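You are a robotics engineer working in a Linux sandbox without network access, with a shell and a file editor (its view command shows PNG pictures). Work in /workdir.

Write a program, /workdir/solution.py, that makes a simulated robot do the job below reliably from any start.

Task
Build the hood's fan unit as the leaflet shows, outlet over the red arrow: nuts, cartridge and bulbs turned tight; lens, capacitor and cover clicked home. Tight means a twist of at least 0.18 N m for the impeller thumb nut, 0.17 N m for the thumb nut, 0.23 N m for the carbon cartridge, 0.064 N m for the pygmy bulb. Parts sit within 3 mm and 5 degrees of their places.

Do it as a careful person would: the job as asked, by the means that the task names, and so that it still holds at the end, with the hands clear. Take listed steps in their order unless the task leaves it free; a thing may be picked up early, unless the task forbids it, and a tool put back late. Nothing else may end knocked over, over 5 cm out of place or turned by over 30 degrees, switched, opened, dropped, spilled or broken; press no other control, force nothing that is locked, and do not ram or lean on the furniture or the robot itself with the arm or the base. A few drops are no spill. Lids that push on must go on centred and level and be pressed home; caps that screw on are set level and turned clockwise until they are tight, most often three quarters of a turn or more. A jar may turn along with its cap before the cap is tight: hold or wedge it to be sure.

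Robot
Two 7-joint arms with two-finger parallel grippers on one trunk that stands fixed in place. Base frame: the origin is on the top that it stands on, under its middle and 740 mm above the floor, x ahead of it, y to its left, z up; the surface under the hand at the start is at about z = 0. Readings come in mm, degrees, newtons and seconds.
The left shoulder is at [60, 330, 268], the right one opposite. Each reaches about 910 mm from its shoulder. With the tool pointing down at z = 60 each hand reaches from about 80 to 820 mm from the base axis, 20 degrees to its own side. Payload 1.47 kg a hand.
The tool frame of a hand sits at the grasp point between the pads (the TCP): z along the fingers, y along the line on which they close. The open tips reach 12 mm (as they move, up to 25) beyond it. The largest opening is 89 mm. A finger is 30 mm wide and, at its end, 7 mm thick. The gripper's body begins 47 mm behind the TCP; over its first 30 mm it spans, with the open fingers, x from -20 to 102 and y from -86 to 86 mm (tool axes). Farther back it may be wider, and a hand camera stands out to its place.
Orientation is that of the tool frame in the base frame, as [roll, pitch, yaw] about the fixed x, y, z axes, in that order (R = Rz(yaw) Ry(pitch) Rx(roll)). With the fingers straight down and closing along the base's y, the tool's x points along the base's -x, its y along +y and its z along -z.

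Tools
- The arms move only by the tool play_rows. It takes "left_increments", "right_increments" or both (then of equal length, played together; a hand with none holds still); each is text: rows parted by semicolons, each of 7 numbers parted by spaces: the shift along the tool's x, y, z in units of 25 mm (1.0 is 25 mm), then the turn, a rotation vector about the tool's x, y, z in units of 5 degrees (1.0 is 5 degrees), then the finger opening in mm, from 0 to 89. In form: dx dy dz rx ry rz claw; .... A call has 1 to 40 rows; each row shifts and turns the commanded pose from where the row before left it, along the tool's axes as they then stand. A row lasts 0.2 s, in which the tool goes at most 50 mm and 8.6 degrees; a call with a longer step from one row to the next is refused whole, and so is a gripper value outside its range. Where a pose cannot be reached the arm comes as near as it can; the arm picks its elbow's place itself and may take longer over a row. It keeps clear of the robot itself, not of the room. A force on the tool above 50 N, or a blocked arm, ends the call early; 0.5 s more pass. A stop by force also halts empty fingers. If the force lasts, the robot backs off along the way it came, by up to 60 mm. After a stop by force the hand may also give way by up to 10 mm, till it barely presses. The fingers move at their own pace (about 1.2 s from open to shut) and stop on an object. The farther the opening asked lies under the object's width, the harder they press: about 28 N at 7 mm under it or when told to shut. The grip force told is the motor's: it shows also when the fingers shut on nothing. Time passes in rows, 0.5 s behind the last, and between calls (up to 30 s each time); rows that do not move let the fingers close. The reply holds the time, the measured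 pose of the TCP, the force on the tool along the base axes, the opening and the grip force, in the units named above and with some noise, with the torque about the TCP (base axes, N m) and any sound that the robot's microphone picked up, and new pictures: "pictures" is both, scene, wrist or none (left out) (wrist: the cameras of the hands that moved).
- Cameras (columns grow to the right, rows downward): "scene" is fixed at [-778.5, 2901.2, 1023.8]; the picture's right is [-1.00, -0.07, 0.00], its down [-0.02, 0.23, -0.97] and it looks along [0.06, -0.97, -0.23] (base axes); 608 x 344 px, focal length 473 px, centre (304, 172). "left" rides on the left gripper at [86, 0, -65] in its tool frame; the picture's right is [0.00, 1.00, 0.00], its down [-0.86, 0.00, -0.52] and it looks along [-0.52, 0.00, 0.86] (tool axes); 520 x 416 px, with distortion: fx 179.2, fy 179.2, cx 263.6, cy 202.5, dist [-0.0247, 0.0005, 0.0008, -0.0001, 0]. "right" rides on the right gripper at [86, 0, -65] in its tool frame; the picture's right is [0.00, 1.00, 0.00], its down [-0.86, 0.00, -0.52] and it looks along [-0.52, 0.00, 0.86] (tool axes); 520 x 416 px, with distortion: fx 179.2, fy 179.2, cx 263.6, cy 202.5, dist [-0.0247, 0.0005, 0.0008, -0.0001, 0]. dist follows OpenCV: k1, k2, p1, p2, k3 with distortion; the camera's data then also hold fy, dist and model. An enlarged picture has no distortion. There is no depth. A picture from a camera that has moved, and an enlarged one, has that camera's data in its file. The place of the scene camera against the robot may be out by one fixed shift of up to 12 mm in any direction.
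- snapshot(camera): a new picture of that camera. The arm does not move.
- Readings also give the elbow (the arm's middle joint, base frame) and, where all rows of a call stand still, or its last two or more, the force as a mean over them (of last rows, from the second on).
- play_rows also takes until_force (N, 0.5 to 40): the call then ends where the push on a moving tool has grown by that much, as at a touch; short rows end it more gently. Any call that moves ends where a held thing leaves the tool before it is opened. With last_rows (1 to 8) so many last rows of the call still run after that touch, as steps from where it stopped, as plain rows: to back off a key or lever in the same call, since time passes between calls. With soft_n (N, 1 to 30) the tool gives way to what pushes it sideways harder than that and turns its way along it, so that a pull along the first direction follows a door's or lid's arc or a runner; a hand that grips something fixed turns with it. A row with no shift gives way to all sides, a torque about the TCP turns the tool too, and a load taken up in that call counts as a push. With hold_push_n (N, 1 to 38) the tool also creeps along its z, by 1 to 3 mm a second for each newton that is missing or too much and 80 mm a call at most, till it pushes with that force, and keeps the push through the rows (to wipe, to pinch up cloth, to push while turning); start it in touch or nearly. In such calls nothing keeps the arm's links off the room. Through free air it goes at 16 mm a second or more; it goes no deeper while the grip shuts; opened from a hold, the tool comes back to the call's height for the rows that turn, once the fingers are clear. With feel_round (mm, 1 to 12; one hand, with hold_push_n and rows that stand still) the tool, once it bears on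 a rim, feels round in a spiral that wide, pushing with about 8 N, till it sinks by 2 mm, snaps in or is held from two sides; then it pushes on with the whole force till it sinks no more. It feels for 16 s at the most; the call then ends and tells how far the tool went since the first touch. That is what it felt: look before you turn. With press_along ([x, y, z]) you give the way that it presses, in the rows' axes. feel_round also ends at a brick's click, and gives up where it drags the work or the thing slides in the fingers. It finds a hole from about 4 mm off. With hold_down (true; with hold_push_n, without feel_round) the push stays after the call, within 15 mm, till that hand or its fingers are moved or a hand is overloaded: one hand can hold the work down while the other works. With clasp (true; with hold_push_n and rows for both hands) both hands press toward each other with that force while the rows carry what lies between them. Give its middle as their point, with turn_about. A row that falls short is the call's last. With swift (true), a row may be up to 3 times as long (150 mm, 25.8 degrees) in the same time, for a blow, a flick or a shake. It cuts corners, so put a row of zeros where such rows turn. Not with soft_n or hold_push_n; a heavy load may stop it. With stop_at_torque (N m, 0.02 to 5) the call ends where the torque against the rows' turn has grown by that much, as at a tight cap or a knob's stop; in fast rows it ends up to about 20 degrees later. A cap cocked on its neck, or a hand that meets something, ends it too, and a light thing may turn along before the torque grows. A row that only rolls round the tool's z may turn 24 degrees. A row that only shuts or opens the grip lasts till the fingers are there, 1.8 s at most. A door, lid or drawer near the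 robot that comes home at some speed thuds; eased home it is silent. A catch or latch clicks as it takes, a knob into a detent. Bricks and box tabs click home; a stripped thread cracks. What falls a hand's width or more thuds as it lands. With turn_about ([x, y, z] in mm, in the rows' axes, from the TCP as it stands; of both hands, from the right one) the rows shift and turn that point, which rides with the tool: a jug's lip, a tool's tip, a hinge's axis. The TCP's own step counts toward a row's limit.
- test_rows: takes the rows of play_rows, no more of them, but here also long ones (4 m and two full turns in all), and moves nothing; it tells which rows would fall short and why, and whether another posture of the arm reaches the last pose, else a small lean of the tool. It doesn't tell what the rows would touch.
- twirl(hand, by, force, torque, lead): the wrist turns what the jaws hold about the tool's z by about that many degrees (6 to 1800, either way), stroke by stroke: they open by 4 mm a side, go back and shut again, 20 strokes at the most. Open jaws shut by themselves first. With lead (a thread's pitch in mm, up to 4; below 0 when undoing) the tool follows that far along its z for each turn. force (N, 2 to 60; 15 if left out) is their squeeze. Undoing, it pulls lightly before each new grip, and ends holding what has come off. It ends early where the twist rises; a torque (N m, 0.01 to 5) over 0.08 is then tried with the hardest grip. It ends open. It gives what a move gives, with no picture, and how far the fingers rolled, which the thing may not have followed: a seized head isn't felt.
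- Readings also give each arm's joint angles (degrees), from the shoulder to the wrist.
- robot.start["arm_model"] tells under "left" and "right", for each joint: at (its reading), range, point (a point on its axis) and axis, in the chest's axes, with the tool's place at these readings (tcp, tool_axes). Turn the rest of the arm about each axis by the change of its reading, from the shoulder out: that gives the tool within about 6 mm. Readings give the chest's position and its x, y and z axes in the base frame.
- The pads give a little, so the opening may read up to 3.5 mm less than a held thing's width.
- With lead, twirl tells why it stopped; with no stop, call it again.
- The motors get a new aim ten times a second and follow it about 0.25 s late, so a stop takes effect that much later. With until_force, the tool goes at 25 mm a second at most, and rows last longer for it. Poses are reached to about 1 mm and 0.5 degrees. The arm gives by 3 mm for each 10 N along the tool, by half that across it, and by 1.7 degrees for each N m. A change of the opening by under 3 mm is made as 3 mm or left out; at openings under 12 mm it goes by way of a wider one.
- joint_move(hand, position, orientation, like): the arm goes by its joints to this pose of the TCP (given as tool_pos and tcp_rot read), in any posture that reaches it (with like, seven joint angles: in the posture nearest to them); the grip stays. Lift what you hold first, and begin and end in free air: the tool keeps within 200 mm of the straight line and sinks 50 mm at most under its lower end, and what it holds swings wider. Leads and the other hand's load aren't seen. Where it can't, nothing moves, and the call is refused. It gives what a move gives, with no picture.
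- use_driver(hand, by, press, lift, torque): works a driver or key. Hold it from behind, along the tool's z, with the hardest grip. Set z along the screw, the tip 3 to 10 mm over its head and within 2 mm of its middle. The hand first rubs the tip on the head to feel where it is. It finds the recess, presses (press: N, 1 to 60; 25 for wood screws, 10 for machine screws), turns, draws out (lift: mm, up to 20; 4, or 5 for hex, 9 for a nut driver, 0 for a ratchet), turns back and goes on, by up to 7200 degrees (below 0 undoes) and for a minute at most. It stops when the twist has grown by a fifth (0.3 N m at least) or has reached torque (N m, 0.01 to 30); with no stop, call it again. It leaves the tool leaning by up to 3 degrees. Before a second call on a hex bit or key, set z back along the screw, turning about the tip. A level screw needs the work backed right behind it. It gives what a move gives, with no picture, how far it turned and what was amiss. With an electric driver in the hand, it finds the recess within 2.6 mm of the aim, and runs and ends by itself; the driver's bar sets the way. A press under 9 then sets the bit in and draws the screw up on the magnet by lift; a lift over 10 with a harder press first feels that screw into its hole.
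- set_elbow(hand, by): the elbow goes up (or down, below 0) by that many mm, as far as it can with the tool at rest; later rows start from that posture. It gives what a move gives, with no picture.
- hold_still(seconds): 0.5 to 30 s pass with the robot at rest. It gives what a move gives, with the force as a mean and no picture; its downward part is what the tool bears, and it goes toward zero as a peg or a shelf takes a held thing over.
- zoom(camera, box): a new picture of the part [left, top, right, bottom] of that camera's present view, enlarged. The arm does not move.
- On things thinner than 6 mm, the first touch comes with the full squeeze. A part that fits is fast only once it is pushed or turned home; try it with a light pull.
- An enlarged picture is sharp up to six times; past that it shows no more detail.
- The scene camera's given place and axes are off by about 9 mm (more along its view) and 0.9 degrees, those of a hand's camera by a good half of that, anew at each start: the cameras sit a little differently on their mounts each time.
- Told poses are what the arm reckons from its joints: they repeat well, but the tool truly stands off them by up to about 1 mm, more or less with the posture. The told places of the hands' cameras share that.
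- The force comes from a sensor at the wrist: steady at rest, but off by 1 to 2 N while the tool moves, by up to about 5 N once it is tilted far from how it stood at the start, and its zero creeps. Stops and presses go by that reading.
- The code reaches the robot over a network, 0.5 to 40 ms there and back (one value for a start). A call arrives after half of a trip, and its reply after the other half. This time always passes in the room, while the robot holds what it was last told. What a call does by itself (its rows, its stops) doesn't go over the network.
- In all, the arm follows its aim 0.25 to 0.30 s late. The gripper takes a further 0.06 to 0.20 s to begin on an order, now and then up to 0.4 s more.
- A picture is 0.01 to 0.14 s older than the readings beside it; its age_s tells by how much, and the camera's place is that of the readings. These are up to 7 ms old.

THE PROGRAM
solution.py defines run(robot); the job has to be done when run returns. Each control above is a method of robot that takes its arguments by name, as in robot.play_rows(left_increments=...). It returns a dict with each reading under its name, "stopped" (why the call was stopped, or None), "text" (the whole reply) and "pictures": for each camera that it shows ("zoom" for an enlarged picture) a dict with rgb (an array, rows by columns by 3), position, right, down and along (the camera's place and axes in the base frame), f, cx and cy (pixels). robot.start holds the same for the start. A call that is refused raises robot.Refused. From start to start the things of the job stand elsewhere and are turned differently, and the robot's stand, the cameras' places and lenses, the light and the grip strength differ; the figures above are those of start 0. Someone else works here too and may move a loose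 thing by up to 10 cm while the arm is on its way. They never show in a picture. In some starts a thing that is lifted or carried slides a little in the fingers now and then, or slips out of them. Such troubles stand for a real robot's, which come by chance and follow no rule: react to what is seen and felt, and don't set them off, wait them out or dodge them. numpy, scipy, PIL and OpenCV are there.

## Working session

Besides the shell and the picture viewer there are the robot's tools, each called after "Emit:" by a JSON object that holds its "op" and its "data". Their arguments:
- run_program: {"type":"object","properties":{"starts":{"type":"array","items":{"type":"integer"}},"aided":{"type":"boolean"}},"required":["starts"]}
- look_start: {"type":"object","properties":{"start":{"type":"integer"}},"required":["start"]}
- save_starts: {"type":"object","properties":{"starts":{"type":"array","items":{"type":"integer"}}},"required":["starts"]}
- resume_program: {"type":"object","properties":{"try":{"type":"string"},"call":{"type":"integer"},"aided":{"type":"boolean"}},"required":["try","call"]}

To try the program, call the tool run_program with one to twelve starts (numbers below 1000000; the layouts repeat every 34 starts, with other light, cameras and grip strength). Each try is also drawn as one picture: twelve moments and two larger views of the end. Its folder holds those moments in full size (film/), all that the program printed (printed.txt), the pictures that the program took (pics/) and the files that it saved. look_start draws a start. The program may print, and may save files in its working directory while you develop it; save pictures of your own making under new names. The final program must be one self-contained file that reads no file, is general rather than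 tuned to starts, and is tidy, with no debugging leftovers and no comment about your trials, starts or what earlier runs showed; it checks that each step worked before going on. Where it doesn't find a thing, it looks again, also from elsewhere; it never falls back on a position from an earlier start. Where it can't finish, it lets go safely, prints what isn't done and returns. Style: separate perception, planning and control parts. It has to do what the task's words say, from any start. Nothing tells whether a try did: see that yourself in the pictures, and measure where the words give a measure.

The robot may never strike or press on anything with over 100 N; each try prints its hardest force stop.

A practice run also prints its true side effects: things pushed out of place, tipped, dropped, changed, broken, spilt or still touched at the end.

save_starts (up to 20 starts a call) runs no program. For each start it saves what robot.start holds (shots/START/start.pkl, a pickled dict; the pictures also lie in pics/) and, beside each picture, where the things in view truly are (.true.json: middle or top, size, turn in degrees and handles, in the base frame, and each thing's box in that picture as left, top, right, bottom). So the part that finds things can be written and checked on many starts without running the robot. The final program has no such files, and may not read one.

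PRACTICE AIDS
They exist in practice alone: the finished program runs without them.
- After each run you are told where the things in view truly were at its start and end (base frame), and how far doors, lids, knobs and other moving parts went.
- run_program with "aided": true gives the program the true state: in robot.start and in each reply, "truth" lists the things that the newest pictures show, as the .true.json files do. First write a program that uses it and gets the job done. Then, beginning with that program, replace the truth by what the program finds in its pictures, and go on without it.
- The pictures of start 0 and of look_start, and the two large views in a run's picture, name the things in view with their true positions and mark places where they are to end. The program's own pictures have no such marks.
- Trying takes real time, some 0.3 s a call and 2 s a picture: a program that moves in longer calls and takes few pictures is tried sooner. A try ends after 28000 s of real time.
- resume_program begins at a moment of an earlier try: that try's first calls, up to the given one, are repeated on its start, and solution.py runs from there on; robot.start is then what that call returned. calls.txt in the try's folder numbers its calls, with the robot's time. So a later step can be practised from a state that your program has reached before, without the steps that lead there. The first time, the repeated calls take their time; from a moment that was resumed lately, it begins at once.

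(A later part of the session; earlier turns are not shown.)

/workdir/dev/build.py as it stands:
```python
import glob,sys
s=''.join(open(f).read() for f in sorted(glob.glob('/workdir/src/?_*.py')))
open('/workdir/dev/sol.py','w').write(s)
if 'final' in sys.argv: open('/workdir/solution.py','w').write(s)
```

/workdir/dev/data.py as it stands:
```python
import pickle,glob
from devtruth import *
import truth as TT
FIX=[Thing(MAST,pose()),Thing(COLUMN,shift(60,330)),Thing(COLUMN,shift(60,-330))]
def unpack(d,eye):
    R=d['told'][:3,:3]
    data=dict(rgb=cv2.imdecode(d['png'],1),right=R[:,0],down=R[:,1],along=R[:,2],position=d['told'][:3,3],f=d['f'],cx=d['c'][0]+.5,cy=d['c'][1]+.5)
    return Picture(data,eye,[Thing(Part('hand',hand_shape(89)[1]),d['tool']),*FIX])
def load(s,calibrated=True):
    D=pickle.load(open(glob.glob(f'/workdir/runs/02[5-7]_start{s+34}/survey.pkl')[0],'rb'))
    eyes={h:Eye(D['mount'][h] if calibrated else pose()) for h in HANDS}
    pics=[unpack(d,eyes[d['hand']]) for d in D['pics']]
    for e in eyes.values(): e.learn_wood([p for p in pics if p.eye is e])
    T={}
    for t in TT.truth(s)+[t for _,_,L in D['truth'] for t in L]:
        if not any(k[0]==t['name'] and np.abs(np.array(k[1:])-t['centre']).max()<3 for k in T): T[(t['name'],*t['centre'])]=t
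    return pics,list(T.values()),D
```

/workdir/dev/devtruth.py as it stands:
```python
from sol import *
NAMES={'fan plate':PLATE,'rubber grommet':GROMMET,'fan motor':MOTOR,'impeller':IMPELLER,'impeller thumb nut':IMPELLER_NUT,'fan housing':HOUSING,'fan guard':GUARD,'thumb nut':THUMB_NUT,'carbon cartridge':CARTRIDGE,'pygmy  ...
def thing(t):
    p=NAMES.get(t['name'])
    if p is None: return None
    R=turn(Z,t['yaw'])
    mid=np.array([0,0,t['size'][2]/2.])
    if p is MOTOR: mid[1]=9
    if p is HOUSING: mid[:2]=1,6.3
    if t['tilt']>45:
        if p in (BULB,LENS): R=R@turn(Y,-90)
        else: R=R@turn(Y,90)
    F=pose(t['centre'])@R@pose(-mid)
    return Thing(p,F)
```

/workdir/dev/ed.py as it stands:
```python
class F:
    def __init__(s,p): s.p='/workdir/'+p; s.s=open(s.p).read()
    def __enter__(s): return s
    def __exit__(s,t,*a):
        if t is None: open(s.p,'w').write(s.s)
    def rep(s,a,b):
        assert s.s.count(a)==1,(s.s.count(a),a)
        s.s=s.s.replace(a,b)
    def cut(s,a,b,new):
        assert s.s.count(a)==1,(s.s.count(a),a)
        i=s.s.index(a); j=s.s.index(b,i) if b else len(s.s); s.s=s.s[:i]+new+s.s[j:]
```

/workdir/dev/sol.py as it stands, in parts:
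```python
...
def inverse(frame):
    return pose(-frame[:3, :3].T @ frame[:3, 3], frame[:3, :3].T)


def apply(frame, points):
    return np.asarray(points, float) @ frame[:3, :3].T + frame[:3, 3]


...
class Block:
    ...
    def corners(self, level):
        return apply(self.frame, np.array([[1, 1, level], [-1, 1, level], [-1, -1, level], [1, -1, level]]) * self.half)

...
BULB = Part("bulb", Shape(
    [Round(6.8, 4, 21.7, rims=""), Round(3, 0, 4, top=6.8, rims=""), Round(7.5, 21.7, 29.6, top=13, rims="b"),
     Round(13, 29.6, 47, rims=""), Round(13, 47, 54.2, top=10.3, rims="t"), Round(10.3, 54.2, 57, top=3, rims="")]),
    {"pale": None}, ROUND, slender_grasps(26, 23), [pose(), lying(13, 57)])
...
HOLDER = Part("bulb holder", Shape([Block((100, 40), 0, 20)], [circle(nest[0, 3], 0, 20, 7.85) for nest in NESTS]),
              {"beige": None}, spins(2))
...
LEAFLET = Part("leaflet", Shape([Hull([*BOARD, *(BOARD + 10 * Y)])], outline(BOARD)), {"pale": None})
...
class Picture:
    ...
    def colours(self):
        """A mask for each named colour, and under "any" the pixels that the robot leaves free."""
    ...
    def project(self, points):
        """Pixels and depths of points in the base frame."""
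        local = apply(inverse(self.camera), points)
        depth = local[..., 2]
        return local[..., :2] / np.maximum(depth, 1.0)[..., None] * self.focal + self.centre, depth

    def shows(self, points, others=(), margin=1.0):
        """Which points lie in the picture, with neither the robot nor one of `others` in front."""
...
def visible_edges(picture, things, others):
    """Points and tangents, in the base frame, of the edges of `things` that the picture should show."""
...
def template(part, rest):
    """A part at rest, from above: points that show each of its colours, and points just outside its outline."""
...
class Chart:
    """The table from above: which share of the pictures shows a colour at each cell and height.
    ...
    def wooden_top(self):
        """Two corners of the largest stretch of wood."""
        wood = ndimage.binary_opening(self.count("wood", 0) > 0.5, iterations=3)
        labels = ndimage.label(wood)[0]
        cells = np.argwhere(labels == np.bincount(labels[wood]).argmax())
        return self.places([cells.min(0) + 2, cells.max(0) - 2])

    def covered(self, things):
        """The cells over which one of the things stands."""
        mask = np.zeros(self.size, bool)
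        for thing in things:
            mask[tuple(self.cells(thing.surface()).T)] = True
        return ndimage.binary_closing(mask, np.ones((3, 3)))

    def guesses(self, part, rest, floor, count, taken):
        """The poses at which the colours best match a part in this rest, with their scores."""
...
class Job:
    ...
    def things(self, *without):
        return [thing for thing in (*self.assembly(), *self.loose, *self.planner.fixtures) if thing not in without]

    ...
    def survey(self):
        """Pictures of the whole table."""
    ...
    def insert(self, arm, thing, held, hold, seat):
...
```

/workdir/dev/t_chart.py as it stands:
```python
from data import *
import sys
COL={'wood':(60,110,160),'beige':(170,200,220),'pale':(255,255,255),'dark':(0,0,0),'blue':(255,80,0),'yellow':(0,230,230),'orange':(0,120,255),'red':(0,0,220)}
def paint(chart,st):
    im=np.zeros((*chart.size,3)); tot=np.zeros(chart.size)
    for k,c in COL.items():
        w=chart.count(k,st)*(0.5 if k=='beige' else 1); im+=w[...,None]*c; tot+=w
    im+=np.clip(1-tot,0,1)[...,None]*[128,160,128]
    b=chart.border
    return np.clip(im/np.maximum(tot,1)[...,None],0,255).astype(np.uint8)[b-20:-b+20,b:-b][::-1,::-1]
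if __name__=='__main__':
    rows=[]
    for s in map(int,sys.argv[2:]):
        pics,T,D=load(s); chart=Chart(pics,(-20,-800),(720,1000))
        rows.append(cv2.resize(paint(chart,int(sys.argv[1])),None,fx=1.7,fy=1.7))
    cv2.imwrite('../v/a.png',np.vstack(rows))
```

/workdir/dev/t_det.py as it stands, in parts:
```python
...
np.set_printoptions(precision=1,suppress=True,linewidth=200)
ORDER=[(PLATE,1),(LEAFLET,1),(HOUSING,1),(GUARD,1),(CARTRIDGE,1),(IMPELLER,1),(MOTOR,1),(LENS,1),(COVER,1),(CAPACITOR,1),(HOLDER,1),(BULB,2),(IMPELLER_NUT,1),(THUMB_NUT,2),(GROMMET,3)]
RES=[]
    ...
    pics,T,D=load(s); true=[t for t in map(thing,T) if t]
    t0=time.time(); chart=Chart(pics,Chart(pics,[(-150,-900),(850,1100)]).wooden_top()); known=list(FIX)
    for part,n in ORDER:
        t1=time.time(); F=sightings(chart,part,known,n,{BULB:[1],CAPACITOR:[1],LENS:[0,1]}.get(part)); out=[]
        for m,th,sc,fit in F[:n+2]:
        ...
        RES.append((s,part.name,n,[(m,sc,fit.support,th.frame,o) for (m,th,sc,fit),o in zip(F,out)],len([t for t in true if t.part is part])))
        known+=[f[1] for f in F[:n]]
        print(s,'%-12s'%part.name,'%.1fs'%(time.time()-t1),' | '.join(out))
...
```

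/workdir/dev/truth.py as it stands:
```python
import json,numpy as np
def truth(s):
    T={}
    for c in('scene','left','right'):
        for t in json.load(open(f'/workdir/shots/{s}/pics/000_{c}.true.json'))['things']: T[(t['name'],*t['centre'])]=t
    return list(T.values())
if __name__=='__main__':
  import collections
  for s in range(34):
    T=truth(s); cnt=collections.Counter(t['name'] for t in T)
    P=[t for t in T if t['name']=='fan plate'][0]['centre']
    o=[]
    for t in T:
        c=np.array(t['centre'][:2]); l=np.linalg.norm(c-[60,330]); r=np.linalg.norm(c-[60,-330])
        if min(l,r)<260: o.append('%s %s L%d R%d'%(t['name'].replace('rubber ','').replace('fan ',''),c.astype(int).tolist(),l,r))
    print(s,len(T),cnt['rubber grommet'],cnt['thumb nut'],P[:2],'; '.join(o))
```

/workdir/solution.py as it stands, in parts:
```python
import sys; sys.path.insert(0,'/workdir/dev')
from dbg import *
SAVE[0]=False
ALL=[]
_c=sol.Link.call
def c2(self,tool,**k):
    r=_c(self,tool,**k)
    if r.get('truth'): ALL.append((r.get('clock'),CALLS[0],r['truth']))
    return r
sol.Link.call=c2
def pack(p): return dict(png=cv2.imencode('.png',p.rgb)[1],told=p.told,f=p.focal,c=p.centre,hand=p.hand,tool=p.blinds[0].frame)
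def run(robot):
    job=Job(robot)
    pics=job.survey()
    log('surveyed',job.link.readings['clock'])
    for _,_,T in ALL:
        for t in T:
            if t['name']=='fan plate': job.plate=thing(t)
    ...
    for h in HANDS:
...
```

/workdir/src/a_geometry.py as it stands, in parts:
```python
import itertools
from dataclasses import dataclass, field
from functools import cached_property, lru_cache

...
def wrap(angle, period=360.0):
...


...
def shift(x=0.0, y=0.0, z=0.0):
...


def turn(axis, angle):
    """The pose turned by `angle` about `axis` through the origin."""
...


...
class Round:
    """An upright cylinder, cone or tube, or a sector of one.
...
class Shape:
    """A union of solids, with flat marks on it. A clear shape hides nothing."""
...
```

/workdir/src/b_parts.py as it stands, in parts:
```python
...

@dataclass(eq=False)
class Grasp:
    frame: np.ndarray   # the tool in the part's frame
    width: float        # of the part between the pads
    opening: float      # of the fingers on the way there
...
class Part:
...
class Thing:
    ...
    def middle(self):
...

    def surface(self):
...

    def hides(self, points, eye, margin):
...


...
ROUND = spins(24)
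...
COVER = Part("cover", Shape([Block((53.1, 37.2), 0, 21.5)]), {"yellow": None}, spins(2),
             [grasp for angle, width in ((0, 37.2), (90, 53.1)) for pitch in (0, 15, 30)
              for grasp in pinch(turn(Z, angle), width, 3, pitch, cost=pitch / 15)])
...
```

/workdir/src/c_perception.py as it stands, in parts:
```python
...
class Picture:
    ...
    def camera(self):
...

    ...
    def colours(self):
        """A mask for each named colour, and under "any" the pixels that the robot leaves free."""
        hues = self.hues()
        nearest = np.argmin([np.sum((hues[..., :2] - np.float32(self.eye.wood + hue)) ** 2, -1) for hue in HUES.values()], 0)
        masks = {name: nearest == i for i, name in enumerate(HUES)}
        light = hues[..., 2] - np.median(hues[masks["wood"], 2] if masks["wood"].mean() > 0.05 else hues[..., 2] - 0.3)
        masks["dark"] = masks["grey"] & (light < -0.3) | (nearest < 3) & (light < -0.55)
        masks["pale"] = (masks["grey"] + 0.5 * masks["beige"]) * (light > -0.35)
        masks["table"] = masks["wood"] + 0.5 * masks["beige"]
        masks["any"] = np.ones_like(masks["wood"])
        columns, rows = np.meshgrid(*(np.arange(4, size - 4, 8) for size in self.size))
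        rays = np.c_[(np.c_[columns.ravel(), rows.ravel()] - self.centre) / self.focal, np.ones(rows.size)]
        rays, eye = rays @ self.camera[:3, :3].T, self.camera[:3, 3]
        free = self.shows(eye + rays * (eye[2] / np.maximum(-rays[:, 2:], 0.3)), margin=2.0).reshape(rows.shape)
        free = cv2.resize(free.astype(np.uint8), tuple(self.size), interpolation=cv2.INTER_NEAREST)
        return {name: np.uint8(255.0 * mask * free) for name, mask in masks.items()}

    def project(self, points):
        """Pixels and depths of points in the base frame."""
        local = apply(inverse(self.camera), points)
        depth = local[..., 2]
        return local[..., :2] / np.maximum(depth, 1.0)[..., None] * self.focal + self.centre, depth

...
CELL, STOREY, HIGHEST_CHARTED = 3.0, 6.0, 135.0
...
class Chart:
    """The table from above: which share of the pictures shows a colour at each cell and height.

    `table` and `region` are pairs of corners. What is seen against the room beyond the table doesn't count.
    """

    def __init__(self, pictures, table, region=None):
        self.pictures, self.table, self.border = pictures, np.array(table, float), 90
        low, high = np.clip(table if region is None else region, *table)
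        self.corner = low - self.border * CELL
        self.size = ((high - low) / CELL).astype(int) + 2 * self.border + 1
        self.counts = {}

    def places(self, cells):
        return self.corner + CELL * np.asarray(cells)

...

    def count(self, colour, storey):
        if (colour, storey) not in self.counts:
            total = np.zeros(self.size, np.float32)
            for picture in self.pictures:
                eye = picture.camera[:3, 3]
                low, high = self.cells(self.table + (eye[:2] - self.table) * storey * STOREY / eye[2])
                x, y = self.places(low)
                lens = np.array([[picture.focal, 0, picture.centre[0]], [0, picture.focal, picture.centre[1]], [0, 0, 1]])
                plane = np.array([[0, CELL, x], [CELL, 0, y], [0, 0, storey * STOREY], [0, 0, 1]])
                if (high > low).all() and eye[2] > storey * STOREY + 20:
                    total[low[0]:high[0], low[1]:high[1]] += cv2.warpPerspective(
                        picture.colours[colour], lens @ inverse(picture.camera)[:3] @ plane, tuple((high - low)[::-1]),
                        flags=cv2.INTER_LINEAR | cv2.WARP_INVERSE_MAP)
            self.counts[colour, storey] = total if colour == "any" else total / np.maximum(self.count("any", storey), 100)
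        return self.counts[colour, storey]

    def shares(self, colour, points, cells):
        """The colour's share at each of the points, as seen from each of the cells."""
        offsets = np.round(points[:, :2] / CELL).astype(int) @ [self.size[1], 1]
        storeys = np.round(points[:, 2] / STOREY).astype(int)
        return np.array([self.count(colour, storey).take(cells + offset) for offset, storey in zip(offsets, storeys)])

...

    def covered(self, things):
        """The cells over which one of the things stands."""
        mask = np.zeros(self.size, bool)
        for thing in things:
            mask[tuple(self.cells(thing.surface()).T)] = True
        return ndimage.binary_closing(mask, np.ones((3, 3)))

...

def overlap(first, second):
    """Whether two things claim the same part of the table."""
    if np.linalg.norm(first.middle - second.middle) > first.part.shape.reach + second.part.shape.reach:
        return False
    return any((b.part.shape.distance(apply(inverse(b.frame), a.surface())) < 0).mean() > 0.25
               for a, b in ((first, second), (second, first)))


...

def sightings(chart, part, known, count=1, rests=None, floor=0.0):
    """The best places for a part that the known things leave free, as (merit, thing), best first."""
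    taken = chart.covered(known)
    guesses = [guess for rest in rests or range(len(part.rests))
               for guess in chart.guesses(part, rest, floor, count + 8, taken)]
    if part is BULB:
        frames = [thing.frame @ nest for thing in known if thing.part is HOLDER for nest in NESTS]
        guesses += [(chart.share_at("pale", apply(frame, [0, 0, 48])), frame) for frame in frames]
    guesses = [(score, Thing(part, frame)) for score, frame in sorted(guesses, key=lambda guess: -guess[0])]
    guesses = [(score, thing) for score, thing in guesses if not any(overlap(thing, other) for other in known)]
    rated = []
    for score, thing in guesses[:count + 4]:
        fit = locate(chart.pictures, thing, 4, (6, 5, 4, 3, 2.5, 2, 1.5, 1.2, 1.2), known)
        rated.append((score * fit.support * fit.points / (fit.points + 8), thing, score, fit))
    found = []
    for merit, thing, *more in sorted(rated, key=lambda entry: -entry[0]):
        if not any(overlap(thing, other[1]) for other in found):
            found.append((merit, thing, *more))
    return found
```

```bash
cd /workdir/dev; cat /tmp/a.txt /tmp/b.txt | grep -E " cover " | cut -c1-130; cat /tmp/a.txt /tmp/b.txt | grep -E "^(10|26) bulb|90deg" | cut -c1-150
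```

```text
0 cover        0.5s 0.58(0.79*0.74) OK 4mm 0deg | 0.35(0.54*0.65) [ 256 -290   10]
1 cover        0.2s 0.71(0.94*0.76) OK 1mm 1deg | 0.43(0.61*0.73) [ 255 -787   10]
2 cover        0.3s 0.62(0.82*0.76) [ 517 -234   10] | 0.36(0.47*0.79) [ 256 -788   10]
3 cover        0.4s 0.82(0.89*0.94) OK 2mm 1deg | 0.36(0.53*0.70) [ 258 -287   10]
4 cover        0.3s 0.58(0.95*0.63) [534 -88  10] | 0.45(0.60*0.78) [ 254 -690   10]
5 cover        0.3s 0.51(0.77*0.68) OK 2mm 0deg | 0.34(0.51*0.69) [ 253 -588   10]
6 cover        0.3s 0.82(0.85*0.98) OK 1mm 0deg | 0.41(0.57*0.76) [ 256 -690   10]
7 cover        0.3s 0.86(0.92*0.95) OK 0mm 0deg | 0.44(0.61*0.76) [ 254 -690   10]
8 cover        0.3s 0.65(0.80*0.83) OK 2mm 0deg | 0.40(0.60*0.71) [ 254 -690   10]
9 cover        0.3s 0.67(0.85*0.80) OK 1mm 0deg | 0.49(0.78*0.66) [ 252 -687   10]
10 cover        0.3s 0.62(0.85*0.74) [498 -70  10] | 0.37(0.54*0.70) [ 255 -588   10]
11 cover        0.3s 0.60(0.80*0.76) OK 1mm 1deg | 0.32(0.48*0.69) [ 252 -790   10]
12 cover        0.3s 0.67(0.69*0.98) OK 1mm 0deg | 0.46(0.66*0.72) [ 156 -790   10]
13 cover        0.4s 0.87(0.91*0.97) OK 1mm 0deg | 0.37(0.52*0.72) [ 257 -590   10]
14 cover        0.4s 0.54(0.75*0.73) [584  57  10] | 0.33(0.51*0.66) [ 206 -241   10]
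15 cover        0.3s 0.65(0.86*0.76) OK 2mm 1deg | 0.39(0.60*0.68) [ 255 -789   10]
16 cover        0.4s 0.86(0.90*0.96) OK 2mm 0deg | 0.39(0.60*0.68) [ 254 -589   10]
17 cover        0.4s 0.75(0.91*0.83) [493 181  10] | 0.33(0.50*0.67) [ 254 -388   10]
18 cover        0.3s 0.66(0.73*0.92) [455 -20  10] | 0.39(0.54*0.73) [ 254 -587   10]
19 cover        0.3s 0.85(0.92*0.93) [522  15  10] | 0.43(0.61*0.73) [ 253 -488   10]
20 cover        0.4s 0.81(0.85*0.98) OK 1mm 0deg | 0.33(0.49*0.67) [ 254 -388   10]
21 cover        0.4s 0.65(0.85*0.77) OK 1mm 0deg | 0.34(0.51*0.68) [ 204 -240   10]
22 cover        0.3s 0.76(0.91*0.84) OK 2mm 1deg | 0.40(0.59*0.70) [ 253 -487   10]
23 cover        0.4s 0.77(0.84*0.93) OK 1mm 1deg | 0.33(0.52*0.65) [ 205 -340   10]
24 cover        0.4s 0.66(0.88*0.76) OK 3mm 0deg | 0.33(0.49*0.69) [ 254 -792   10]
25 cover        0.4s 0.58(0.78*0.75) [510 -44  10] | 0.39(0.57*0.70) [ 254 -587   10]
26 cover        0.5s 0.82(0.86*0.96) [509 299  10] | 0.30(0.47*0.64) [ 254 -186   10]
27 cover        0.4s 0.89(0.95*0.95) OK 4mm 1deg | 0.29(0.47*0.61) [ 256 -187   10]
28 cover        0.3s 0.73(0.83*0.89) [ 509 -150   10] | 0.47(0.65*0.75) [ 254 -692   10]
29 cover        0.3s 0.56(0.75*0.75) [ 512 -255   10] | 0.35(0.54*0.67) [ 251 -786   10]
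30 cover        0.5s 0.55(0.90*0.62) OK 1mm 1deg | 0.29(0.49*0.60) [ 255 -390   10]
31 cover        0.4s 0.40(0.64*0.63) [638  12  10] | 0.36(0.56*0.66) [ 255 -289   10]
32 cover        0.4s 0.62(0.83*0.76) [ 507 -239   10] | 0.26(0.35*0.77) [ 253 -788   10]
33 cover        0.4s 0.54(0.81*0.67) [511  44  10] | 0.40(0.55*0.74) [ 255 -488   10]
10 bulb holder  0.6s 0.45(0.82*0.56) [521  82   9] | 0.14(0.41*0.36) [ 395 -790    9] | 0.10(0.50*0.20) [525 359  10]
10 bulb         0.8s 0.56(0.79*0.72) OK 2mm 2deg
11 bulb         0.7s 0.58(0.80*0.75) OK 1mm 90deg | 0.44(0.69*0.65) OK 1mm 5deg
26 bulb holder  0.6s 0.92(0.96*0.97) [521 480   9] | 0.27(0.45*0.63) [ 413 -827   10] | 0.17(0.45*0.37) [519 536   9]
26 bulb         1.4s 0.70(0.77*0.95) OK 0mm 0deg
```

```bash
cd /workdir/dev; cat > t_a.py <<'E'
from data import *
from t_chart import paint
import sys
np.set_printoptions(precision=2,suppress=True,linewidth=200)
ims=[]
for s in (10,11,26):
    pics,T,D=load(s); true=[t for t in map(thing,T) if t]; chart=Chart(pics,Chart(pics,[(-150,-900),(850,1100)]).wooden_top())
    print([t for t in T if t['name'] in('pygmy bulb','burner crown')])
    for t in true:
        if t.part is BULB:
            inside,ring=template(t.part,1); f=t.frame@inverse(BULB.rests[1])
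            print(s,t.middle,t.frame[:3,2])
            ps=[p for p in pics if p.shows(t.middle[None]).all()]; row=[]
            for p in (ps*3)[:3]:
                u,v=p.project(t.middle)[0].astype(int); im=cv2.copyMakeBorder(p.rgb[...,::-1],50,50,50,50,0)[v:v+100,u:u+100]
                m=cv2.copyMakeBorder(p.colours['pale'],50,50,50,50,0)[v:v+100,u:u+100]
                row+=[cv2.resize(im,None,fx=2,fy=2),cv2.resize(np.dstack([m]*3),None,fx=2,fy=2)]
            ims.append(np.hstack(row))
cv2.imwrite('../v/a.png',np.vstack(ims))
E
OMP_NUM_THREADS=1 python t_a.py | cut -c1-600
```

```text
[{'name': 'pygmy bulb', 'centre': [492.0, 191.0, 13.0], 'size': [26.0, 26.0, 57.0], 'yaw': 97.0, 'tilt': 90, 'foot_top_z': [0.0, 26.0], 'box': [382, 191, 408, 203]}, {'name': 'pygmy bulb', 'centre': [560.0, 46.0, 13.0], 'size': [26.0, 26.0, 57.0], 'yaw': -72.0, 'tilt': 90, 'foot_top_z': [0.0, 26.0], 'box': [318, 214, 342, 224]}]
10 [492. 191.  13.] [ 0.12 -0.99  0.  ]
10 [560.  46.  13.] [-0.31  0.95  0.  ]
[{'name': 'pygmy bulb', 'centre': [420.0, 28.0, 13.0], 'size': [26.0, 26.0, 57.0], 'yaw': 104.0, 'tilt': 90, 'foot_top_z': [0.0, 26.0], 'box': [508, 222, 534, 231]}, {'name': 'pygmy bulb', 'centre': [523.0, -207.0, 13.0], 'size': [26.0, 26.0, 57.0], 'yaw': -69.0, 'tilt': 90, 'foot_top_z': [-5.0, 30.0], 'box': [422, 245, 433, 261]}]
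11 [420.  28.  13.] [ 0.24 -0.97  0.  ]
11 [ 523. -207.   13.] [-0.36  0.93  0.  ]
[{'name': 'pygmy bulb', 'centre': [513.0, 395.0, 13.0], 'size': [26.0, 26.0, 57.0], 'yaw': 79.0, 'tilt': 90, 'foot_top_z': [0.0, 26.0], 'box': [373, 190, 395, 201]}, {'name': 'pygmy bulb', 'centre': [329.0, 594.0, 13.0], 'size': [26.0, 26.0, 57.0], 'yaw': 103.0, 'tilt': 90, 'foot_top_z': [0.0, 26.0], 'box': [485, 116, 518, 131]}]
26 [513. 395.  13.] [-0.19 -0.98  0.  ]
26 [329. 594.  13.] [ 0.22 -0.97  0.  ]
```

View /workdir/v/a.png

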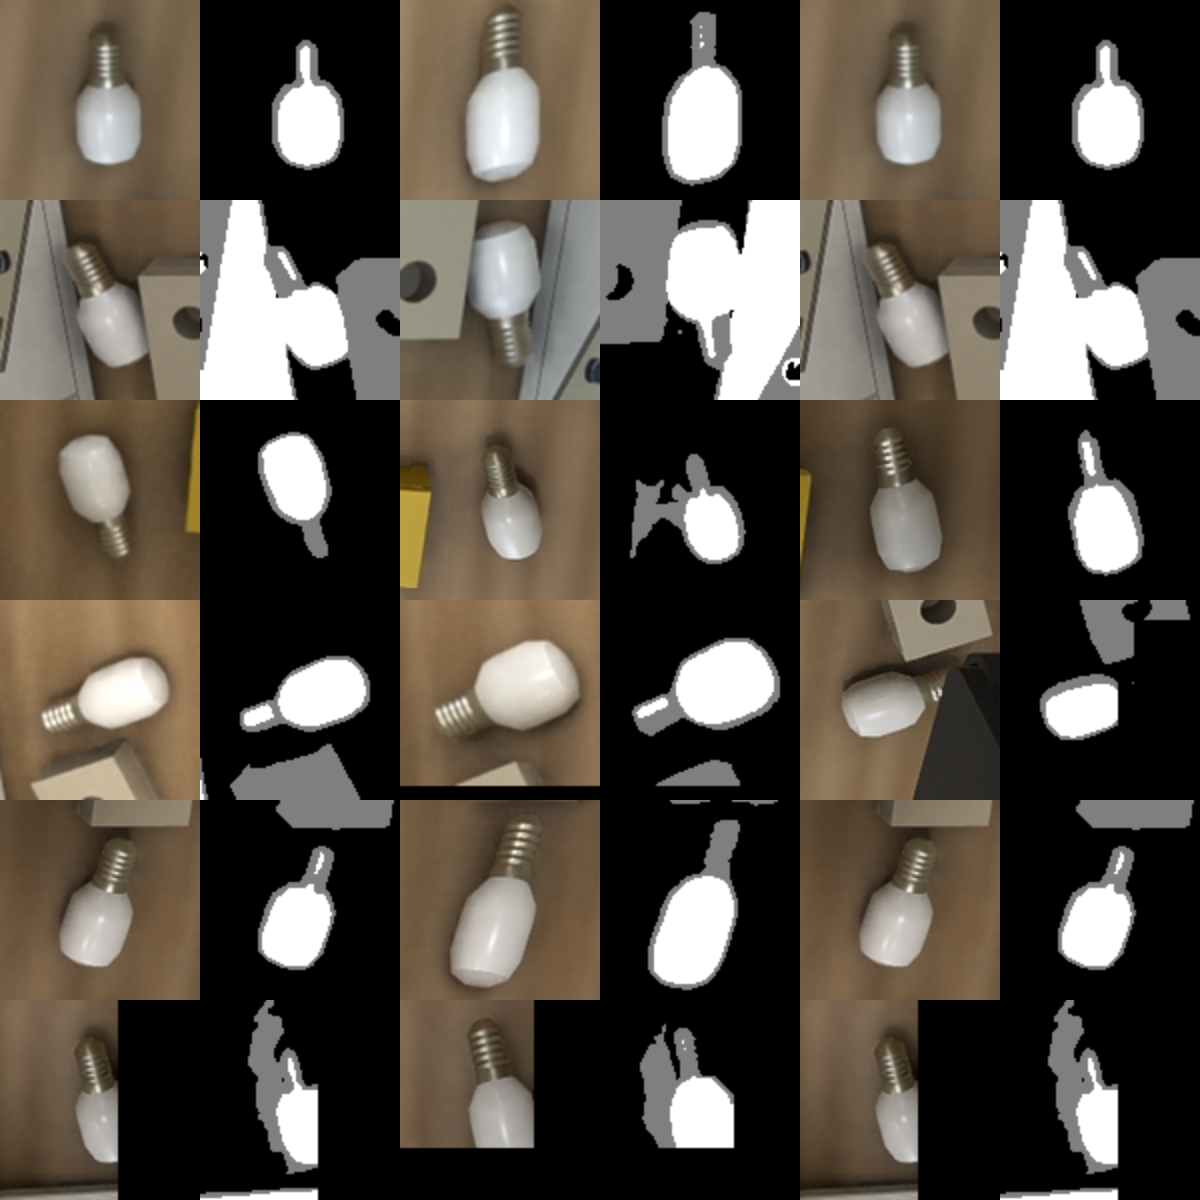

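```bash
cd /workdir/dev; cat > t_a.py <<'E'
from data import *
import sol
np.set_printoptions(precision=2,suppress=True,linewidth=200)
ims=[]
for s,at in ((10,(560,46,13)),(26,(329,594,13))):
    pics,T,D=load(s); true=[t for t in map(thing,T) if t]; chart=Chart(pics,Chart(pics,[(-150,-900),(850,1100)]).wooden_top())
    print([(t['name'],t['centre'],t['size'],t['yaw']) for t in T if t['name'] in('leaflet','bulb holder') or 'burner' in t['name']])
    for sc,f in chart.guesses(BULB,1,0,12,chart.covered([t for t in true if t.part is not BULB])): print('    ',round(sc,2),apply(f,BULB.shape.middle),f[:3,2])
    ps=[p for p in pics if p.shows(np.array([at],float)).all()]; row=[]
    for p in (ps*2)[:2]:
        im=p.rgb[...,::-1].copy()
        pts,_=visible_edges(p,[t for t in true if t.part in (LEAFLET,HOLDER,BULB)],[])
        for u,v in p.project(pts)[0]: im[int(v+.5),int(u+.5)]=(0,255,0)
        row.append(im)
    ims.append(np.hstack(row))
cv2.imwrite('../v/a.png',np.vstack(ims))
E
OMP_NUM_THREADS=1 python t_a.py | cut -c1-600
```

```text
[]
     0.79 [492. 192.  13.] [ 0.05 -1.    0.  ]
     0.71 [492. 171.  13.] [0.15 0.99 0.  ]
     0.67 [498. 174.  13.] [-0.47  0.88  0.  ]
     0.64 [486. 189.  13.] [ 0.64 -0.77  0.  ]
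     0.63 [498. 189.  13.] [-0.56 -0.83  0.  ]
     0.55 [501. 177.  13.] [-0.91  0.42  0.  ]
     0.55 [483. 174.  13.] [0.8 0.6 0. ]
     0.53 [501. 186.  13.] [-0.94 -0.33  0.  ]
     0.52 [483. 183.  13.] [ 0.97 -0.23  0.  ]
     0.48 [ 570. -786.   13.] [-0.94 -0.33  0.  ]
     0.46 [ 558. -798.   13.] [0.4  0.92 0.  ]
     0.45 [ 579. -213.   13.] [ 0.18 -0.98  0.  ]
[]
     0.77 [513. 393.  13.] [-0.45 -0.89  0.  ]
     0.7 [510. 378.  13.] [0.15 0.99 0.  ]
     0.66 [507. 396.  13.] [ 0.18 -0.98  0.  ]
     0.63 [513. 378.  13.] [-0.47  0.88  0.  ]
     0.59 [519. 387.  13.] [-0.89 -0.45  0.  ]
     0.57 [501. 378.  13.] [0.8 0.6 0. ]
     0.54 [333. 582.  13.] [-0.77  0.64  0.  ]
     0.54 [501. 393.  13.] [ 0.73 -0.68  0.  ]
     0.54 [327. 591.  13.] [ 0.54 -0.84  0.  ]
     0.53 [516. 381.  13.] [-0.91  0.42  0.  ]
     0.5 [330. 594.  13.] [-0.08 -1.    0.  ]
     0.49 [498. 387.  13.] [ 0.99 -0.1   0.  ]
```

View /workdir/v/a.png

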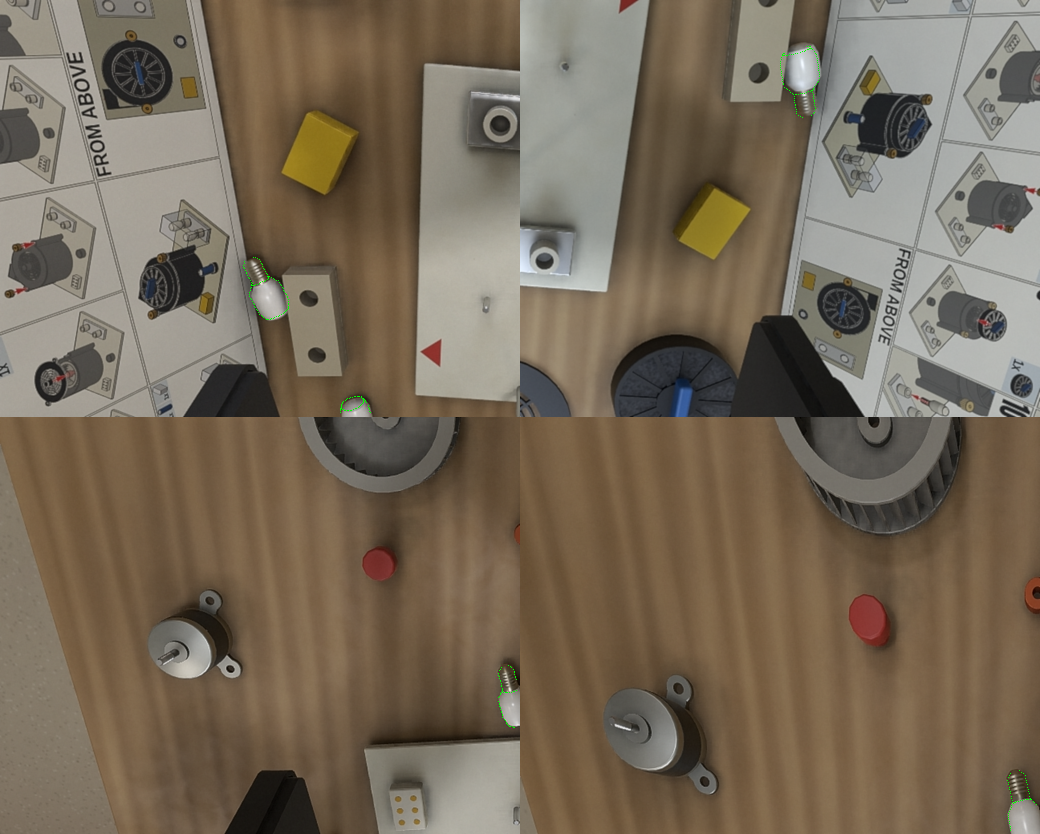

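```bash
cd /workdir/dev; python - <<'E'
import pickle,glob
for f in glob.glob('/workdir/runs/02[5-7]_start*/survey.pkl')[:6]:
    D=pickle.load(open(f,'rb'))
    for _,_,L in D['truth']:
        for t in L:
            if 'burner' in t['name']: print(t['name'],t['size'],t['centre'])
E
cat > /tmp/e.py <<'E'
import sys; sys.path.insert(0,'/workdir/dev')
from ed import F
with F('src/c_perception.py') as f:
    f.cut('''    def covered(self''','''def overlap''','''    def mark_taken(self, things):
        """Note the cells over which one of the things stands."""
        mask = np.zeros(self.size, bool)
        for thing in things:
            mask[tuple(self.cells(thing.surface()).T)] = True
        self.counts["taken", 0] = ndimage.binary_closing(mask, np.ones((3, 3)))

    def guesses(self, part, rest, floor, count):
        """The poses at which the colours best match a part in this rest, with their scores."""
        inside, ring = template(part, rest)
        main, ground = next(iter(inside)), "pale" if floor else "table"
        reach = np.linalg.norm(ring[:, :2], axis=1).max()
        stride = 1 + int(reach / 130)
        grid = np.stack(np.meshgrid(*(np.arange(self.border, size - self.border, stride) for size in self.size)), -1)
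        cells = grid.reshape(-1, 2) @ [self.size[1], 1]
        cells = cells[~self.count("taken", 0).take(cells)]
        span = 360 / (len(part.symmetry) if abs(part.rests[rest][2, 2]) > 0.9 else 1)
        found = []
        for yaw in np.arange(0, span, np.clip(np.degrees(4.5 / reach), 2, 15)):
            frame = shift(z=floor) @ turn(Z, yaw)
            live = cells[self.shares(main, apply(frame, inside[main][-5:]), cells).mean(0) > 0.3]
            shares = [self.shares(colour, apply(frame, points), live).mean(0) for colour, points in inside.items()]
            score = np.prod(shares, 0) ** (1 / len(shares))
            live, score = live[score > 0.3], score[score > 0.3]
            around = [self.shares(ground, apply(frame, ring * [1, 1, up]), live) for up in (0, 1)]
            around.append(0.8 * self.shares("taken", apply(frame, ring) * [1, 1, 0], live))
            score *= np.max(around, 0).mean(0) ** 2
            found.append(np.c_[score, self.places(np.transpose(np.divmod(live, self.size[1]))), np.full(len(live), yaw)])
        found, best = np.concatenate(found), []
        while len(best) < count and len(found):
            score, x, y, yaw = found[found[:, 0].argmax()]
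            best.append((score, shift(x, y, floor) @ turn(Z, yaw) @ part.rests[rest], (x, y)))
            turned = (np.abs(wrap(found[:, 3] - yaw, span)) > 35) & (sum(math.dist((x, y), b[2]) < reach for b in best) < 3)
            found = found[(np.hypot(found[:, 1] - x, found[:, 2] - y) > 0.8 * reach) | turned]
        return [entry[:2] for entry in best]


''')
    f.rep('''    taken = chart.covered(known)
    guesses = [guess for rest in rests or range(len(part.rests))
               for guess in chart.guesses(part, rest, floor, count + 8, taken)]''','''    chart.mark_taken(known)
    tries = 3 * count + 4
    guesses = [guess for rest in rests or range(len(part.rests)) for guess in chart.guesses(part, rest, floor, tries + 4)]''')
    f.rep("guesses[:count + 4]","guesses[:tries]")
with F('src/a_geometry.py') as f:
    f.rep("import itertools\n","import itertools\nimport math\n")
with F('src/b_parts.py') as f:
    f.rep('''

@dataclass(eq=False)
class Seat:''','''BURNER = Part("burner crown", Shape([Round(30, 0, 14)]), {"yellow": None}, ROUND)   # not to be taken for the cover


@dataclass(eq=False)
class Seat:''')
with F('dev/t_det.py') as f:
    f.rep("(LEAFLET,1)","(LEAFLET,2)"); f.rep("(COVER,1)","(BURNER,1),(COVER,1)"); f.rep("known+=[f[1] for f in F[:n]]","known+=[f[1] for f in F[:n] if f[0]>0.25]")
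E
python /tmp/e.py; python build.py;  export OMP_NUM_THREADS=1; python t_det.py 10 31 >/tmp/a.txt 2>&1 & python t_det.py 26 9 > /tmp/b.txt 2>&1; wait; cat /tmp/a.txt /tmp/b.txt | grep -E "leaf|burner|cover|lens|bulb|^[0-9.]*$" | cut -c1-170
```

```text
10 leaflet      2.8s 0.52(0.65*0.82) [664 -26 134] | 0.12(0.53*0.23) [416   6 134] | 0.10(0.34*0.29) [ 659 -240  134] | 0.09(0.49*0.18) [432  50 133]
10 lens         2.7s 0.74(0.97*0.77) OK 2mm 0deg | 0.22(0.65*0.34) [572  28  37] | 0.19(0.69*0.28) [568 -76  37]
10 burner crown 0.4s 0.61(0.83*0.75) [ 253 -590    6] | 0.31(0.72*0.44) [502 -71   6] | 0.04(0.23*0.19) [ 275 -614    7]
10 cover        0.4s 0.62(0.85*0.74) [498 -70  10] | 0.10(0.39*0.28) [ 284 -572   10] | 0.09(0.39*0.23) [ 268 -555   10]
10 bulb holder  0.8s 0.45(0.82*0.56) [521  82   9] | 0.14(0.41*0.36) [ 395 -790    9] | 0.10(0.52*0.20) [525 359  10]
10 bulb         1.1s 0.56(0.79*0.72) OK 2mm 2deg | 0.51(0.66*0.81) OK 3mm 8deg | 0.27(0.61*0.46) [ 575 -213   13] | 0.17(0.59*0.30) [570 -65  13]
20.608949422836304
31 leaflet      3.5s 0.46(0.67*0.70) [662 272 134] | 0.17(0.40*0.43) [ 407 -610  134] | 0.14(0.39*0.38) [ 641 -637  134] | 0.13(0.53*0.24) [342 433 134]
31 lens         5.3s 0.51(0.80*0.64) OK 4mm 180deg | 0.24(0.70*0.35) [570 335  37] | 0.19(0.69*0.28) [568 169  37]
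31 burner crown 0.4s 0.46(0.77*0.60) [ 252 -288    7] | 0.20(0.52*0.40) [641  11   6] | 0.06(0.23*0.24) [ 270 -315    7]
31 cover        0.4s 0.40(0.64*0.63) [638  12  10] | 0.10(0.32*0.33) [ 261 -326   10]
31 bulb holder  0.7s 0.69(0.92*0.75) [520 382  10] | 0.11(0.43*0.27) [517 437  10] | 0.11(0.42*0.25) [ 408 -248   10]
31 bulb         2.1s 0.45(0.66*0.70) OK 1mm 0deg | 0.41(0.73*0.57) OK 3mm 5deg | 0.32(0.65*0.52) [579 457  13] | 0.23(0.64*0.37) [575 325  13]
25.70578098297119
26 leaflet      3.8s 0.62(0.78*0.82) [ 643 -587  134] | 0.61(0.75*0.83) [665 368 133] | 0.38(0.62*0.61) [ 405 -608  133] | 0.27(0.62*0.44) [ 291 -577  133]
26 lens         4.6s 0.56(0.73*0.77) OK 1mm 1deg | 0.33(0.80*0.41) [ 546 -618   38] | 0.32(0.83*0.39) [ 546 -506   38]
26 burner crown 0.5s 0.53(0.74*0.72) [ 253 -188    7] | 0.24(0.67*0.37) [512 300   7] | 0.06(0.18*0.32) [ 278 -166    6]
26 cover        0.5s 0.82(0.86*0.96) [509 299  10] | 0.10(0.32*0.32) [523 329  10] | 0.09(0.34*0.26) [495 268  10]
26 bulb holder  0.7s 0.92(0.96*0.97) [521 480   9] | 0.27(0.45*0.63) [ 413 -827   10] | 0.17(0.45*0.37) [519 536   9]
26 bulb         1.7s 0.70(0.77*0.95) OK 0mm 0deg | 0.48(0.76*0.70) [ 554 -708   13] | 0.41(0.80*0.55) [ 554 -767   13] | 0.41(0.76*0.56) [ 554 -581   13]
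23.701042652130127
9 leaflet      2.5s 0.51(0.70*0.75) OK 3mm 0deg | 0.24(0.52*0.47) [ 461 -118  133] | 0.16(0.49*0.33) [ 418 -310  134] | 0.11(0.39*0.28) [495 -98 134]
9 lens         1.8s 0.67(0.85*0.79) OK 0mm 0deg | 0.27(0.71*0.38) [570 -73  37] | 0.24(0.68*0.36) [ 570 -217   37]
9 burner crown 0.4s 0.59(0.82*0.76) [ 253 -690    6] | 0.24(0.66*0.37) [ 522 -178    7] | 0.06(0.22*0.29) [ 279 -672    6]
9 cover        0.5s 0.67(0.85*0.80) OK 1mm 0deg | 0.13(0.40*0.34) [ 243 -661   10] | 0.12(0.35*0.35) [ 287 -673   10]
9 bulb holder  0.9s 0.65(0.93*0.70) [521 -21  10] | 0.14(0.45*0.32) [522  34  10] | 0.13(0.47*0.28) [492   9  10]
9 bulb         1.0s 0.67(0.84*0.82) OK 3mm 0deg | 0.56(0.73*0.78) OK 2mm 1deg | 0.36(0.66*0.56) [ 582 -144   13] | 0.35(0.68*0.54) [581 -82  13]
19.261236906051636
```

```bash
cd /workdir/dev; cat > /tmp/e.py <<'E'
import sys; sys.path.insert(0,'/workdir/dev')
from ed import F
with F('src/c_perception.py') as f:
    f.rep('''        """A mask for each named colour, and under "any" the pixels that the robot leaves free."""''','''        """A mask for each named colour."""''')
    f.cut('''        columns, rows = np.meshgrid(''','''    def project(self''','''        return {name: np.uint8(255.0 * mask) for name, mask in masks.items()}

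    def meet(self, pixels, height):
        """Where the rays through some pixels come down to a height."""
        rays = np.c_[(pixels - self.centre) / self.focal, np.ones(len(pixels))] @ self.camera[:3, :3].T
        return self.camera[:3, 3] + rays * (self.camera[2, 3] - height) / np.maximum(-rays[:, 2:], 0.1)

    def uncovered(self, things):
        """A mask of the pixels that show none of the things."""
        grid = np.stack(np.meshgrid(*(np.arange(2, size, 5) for size in self.size)), -1)
        ground = self.meet(grid.reshape(-1, 2), 0.0)
        free = np.ones(len(ground), bool)
        for thing in things:
            free[free] = ~thing.hides(ground[free], self.camera[:3, 3], 2.0)
        return cv2.resize(np.uint8(255 * free.reshape(grid.shape[:2])), tuple(self.size), interpolation=cv2.INTER_NEAREST)

''')
    f.rep('''    `table` and `region` are pairs of corners. What is seen against the room beyond the table doesn't count.
''','''    `table` and `region` are pairs of corners. Neither the known things count, nor the room beyond the table.
''')
    f.rep('''        self.counts = {}

    def places''','''        self.masks = [picture.uncovered(picture.blinds) for picture in pictures]
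        self.known, self.counts = [], {}

    def add(self, things):
        self.masks = [mask & picture.uncovered(things) for picture, mask in zip(self.pictures, self.masks)]
        self.known, self.counts = [*self.known, *things], {}

    def places''')
    f.cut('''    def count(self, colour''','''    def shares(self''','''    def count(self, colour, storey):
        """The colour's share at each cell; for "any", whether the cell is seen."""
        if (colour, storey) not in self.counts:
            total, seen, height = np.zeros(self.size, np.float32), np.zeros(self.size, np.float32), storey * STOREY
            for picture, mask in zip(self.pictures, self.masks):
                eye, view = picture.camera[:3, 3], picture.meet(picture.size * [[0, 0], [0, 1], [1, 0], [1, 1]], height)
                table = self.table + (eye[:2] - self.table) * height / eye[2]
                low, high = self.cells(np.clip([view.min(0)[:2], view.max(0)[:2]], *table))
                if (high > low).all() and eye[2] > height + 20:
                    lens = np.c_[np.diag([picture.focal, picture.focal, 0])[:, :2], [*picture.centre, 1]]
                    plane = np.c_[CELL * np.eye(4)[:, [1, 0]], [*self.places(low), height, 1]]
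                    for sums, image in ((total, picture.colours[colour] & mask), (seen, mask)):
                        sums[low[0]:high[0], low[1]:high[1]] += cv2.warpPerspective(
                            image, lens @ inverse(picture.camera)[:3] @ plane, tuple((high - low)[::-1]),
                            flags=cv2.INTER_LINEAR | cv2.WARP_INVERSE_MAP)
            self.counts[colour, storey] = total / np.maximum(seen, 255)
        return self.counts[colour, storey]

''')
    f.cut('''    def mark_taken(self''','''        found, best = np.concatenate(found), []''','''    def guesses(self, part, rest, floor, count):
        """The poses at which the colours best match a part in this rest, with their scores."""
        def shown(colour, points, unseen):
            return self.shares(colour, points, live) + unseen * (1 - self.shares("any", points, live))

        inside, ring = template(part, rest)
        main, ground = next(iter(inside)), "pale" if floor else "table"
        reach = np.linalg.norm(ring[:, :2], axis=1).max()
        stride = 1 + int(reach / 130)
        grid = np.stack(np.meshgrid(*(np.arange(self.border, size - self.border, stride) for size in self.size)), -1)
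        cells = grid.reshape(-1, 2) @ [self.size[1], 1]
        span = 360 / (len(part.symmetry) if abs(part.rests[rest][2, 2]) > 0.9 else 1)
        found = []
        for yaw in np.arange(0, span, np.clip(np.degrees(4.5 / reach), 2, 15)):
            frame = shift(z=floor) @ turn(Z, yaw)
            live = cells[self.shares(main, apply(frame, inside[main][-5:]), cells).mean(0) > 0.3]
            shares = [shown(colour, apply(frame, points), 0.2).mean(0) for colour, points in inside.items()]
            score = np.prod(shares, 0) ** (1 / len(shares))
            live, score = live[score > 0.3], score[score > 0.3]
            score *= np.max([shown(ground, apply(frame, ring * [1, 1, up]), 0.75) for up in (0, 1)], 0).mean(0) ** 2
            found.append(np.c_[score, self.places(np.transpose(np.divmod(live, self.size[1]))), np.full(len(live), yaw)])
''')
    f.rep("for b in best) < 3)","for b in best) < 4)")
    f.rep('''def sightings(chart, part, known, count=1''','''def sightings(chart, part, count=1''')
    f.rep('''    chart.mark_taken(known)
    tries = 3 * count + 4
''','''    known, tries = chart.known, 4 * count + 3
''')
with F('dev/t_det.py') as f:
    f.rep("sightings(chart,part,known,n","sightings(chart,part,n"); f.rep("known+=[f[1] for f in F[:n] if f[0]>0.25]","chart.add([f[1] for f in F[:n] if f[0]>0.25])")
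    f.rep("known=list(FIX)","chart.known=list(FIX)")
E
python /tmp/e.py; python build.py;  export OMP_NUM_THREADS=1; python t_det.py 10 31 >/tmp/a.txt 2>&1 & python t_det.py 26 9 > /tmp/b.txt 2>&1; wait; cat /tmp/a.txt /tmp/b.txt | grep -E "leaf|lens|bulb|^[0-9.]*$|rror" | cut -c1-170
```

```text
10 leaflet      1.7s 0.55(0.69*0.82) [664 -26 134] | 0.16(0.32*0.55) [ 754 -870  133] | 0.14(0.32*0.44) [ 597 -395  134] | 0.13(0.37*0.37) [ 426 -886  134]
10 lens         2.1s 0.73(0.96*0.77) OK 2mm 0deg | 0.16(0.69*0.24) [ 407 -822   37] | 0.09(0.53*0.18) [ 284 -825   37]
10 bulb holder  0.8s 0.45(0.82*0.56) [521  82   9] | 0.22(0.52*0.45) [706 168   9] | 0.15(0.41*0.37) [550  54   9]
10 bulb         1.2s 0.56(0.79*0.72) OK 2mm 2deg | 0.41(0.51*0.83) OK 2mm 1deg | 0.20(0.46*0.47) [ 557 -800   12] | 0.19(0.51*0.40) [ 640 -233   13]
20.77687692642212
31 leaflet      2.8s 0.50(0.64*0.81) [ 644 -698  134] | 0.48(0.70*0.70) [662 272 134] | 0.25(0.60*0.42) [ 290 -701  133] | 0.23(0.57*0.42) [ 406 -707  133]
31 lens         3.8s 0.50(0.78*0.64) OK 4mm 180deg
31 bulb holder  0.9s 0.68(0.92*0.75) [520 382  10] | 0.22(0.42*0.53) [655 466   9] | 0.19(0.55*0.34) [705 478  10]
31 bulb         1.9s 0.45(0.66*0.70) OK 1mm 0deg | 0.41(0.73*0.57) OK 3mm 5deg | 0.15(0.42*0.38) [622  63  12] | 0.13(0.36*0.36) [ 423 -261   13]
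25.753353118896484
26 leaflet      2.8s 0.68(0.86*0.82) [ 643 -587  134] | 0.63(0.78*0.83) [665 368 133] | 0.38(0.62*0.61) [ 405 -608  133] | 0.27(0.62*0.44) [ 291 -577  133]
26 lens         3.8s 0.55(0.72*0.77) OK 1mm 1deg | 0.14(0.56*0.26) [ 260 -829   38]
26 bulb holder  0.8s 0.92(0.96*0.97) [521 480   9] | 0.27(0.45*0.63) [ 413 -827   10] | 0.19(0.46*0.42) [522 536   9]
26 bulb         1.9s 0.71(0.78*0.95) OK 0mm 0deg | 0.44(0.53*0.85) OK 1mm 6deg | 0.18(0.50*0.39) [ 302 -877   13] | 0.13(0.49*0.28) [ 616 -380   12]
24.920775651931763
9 leaflet      1.8s 0.53(0.72*0.75) OK 3mm 0deg | 0.20(0.37*0.54) [ 497 -326  133] | 0.15(0.27*0.60) [ 626 -435  133] | 0.11(0.29*0.37) [775  70 133]
9 lens         1.2s 0.67(0.85*0.79) OK 0mm 0deg | 0.15(0.43*0.35) [ 293 -797   25]
9 bulb holder  0.9s 0.64(0.92*0.70) [521 -21  10] | 0.15(0.61*0.26) [703  55  10] | 0.14(0.46*0.32) [522  34  10]
9 bulb         1.0s 0.67(0.85*0.82) OK 3mm 0deg | 0.56(0.73*0.78) OK 2mm 1deg | 0.19(0.44*0.45) [ 418 -666   13]
19.79413104057312
```

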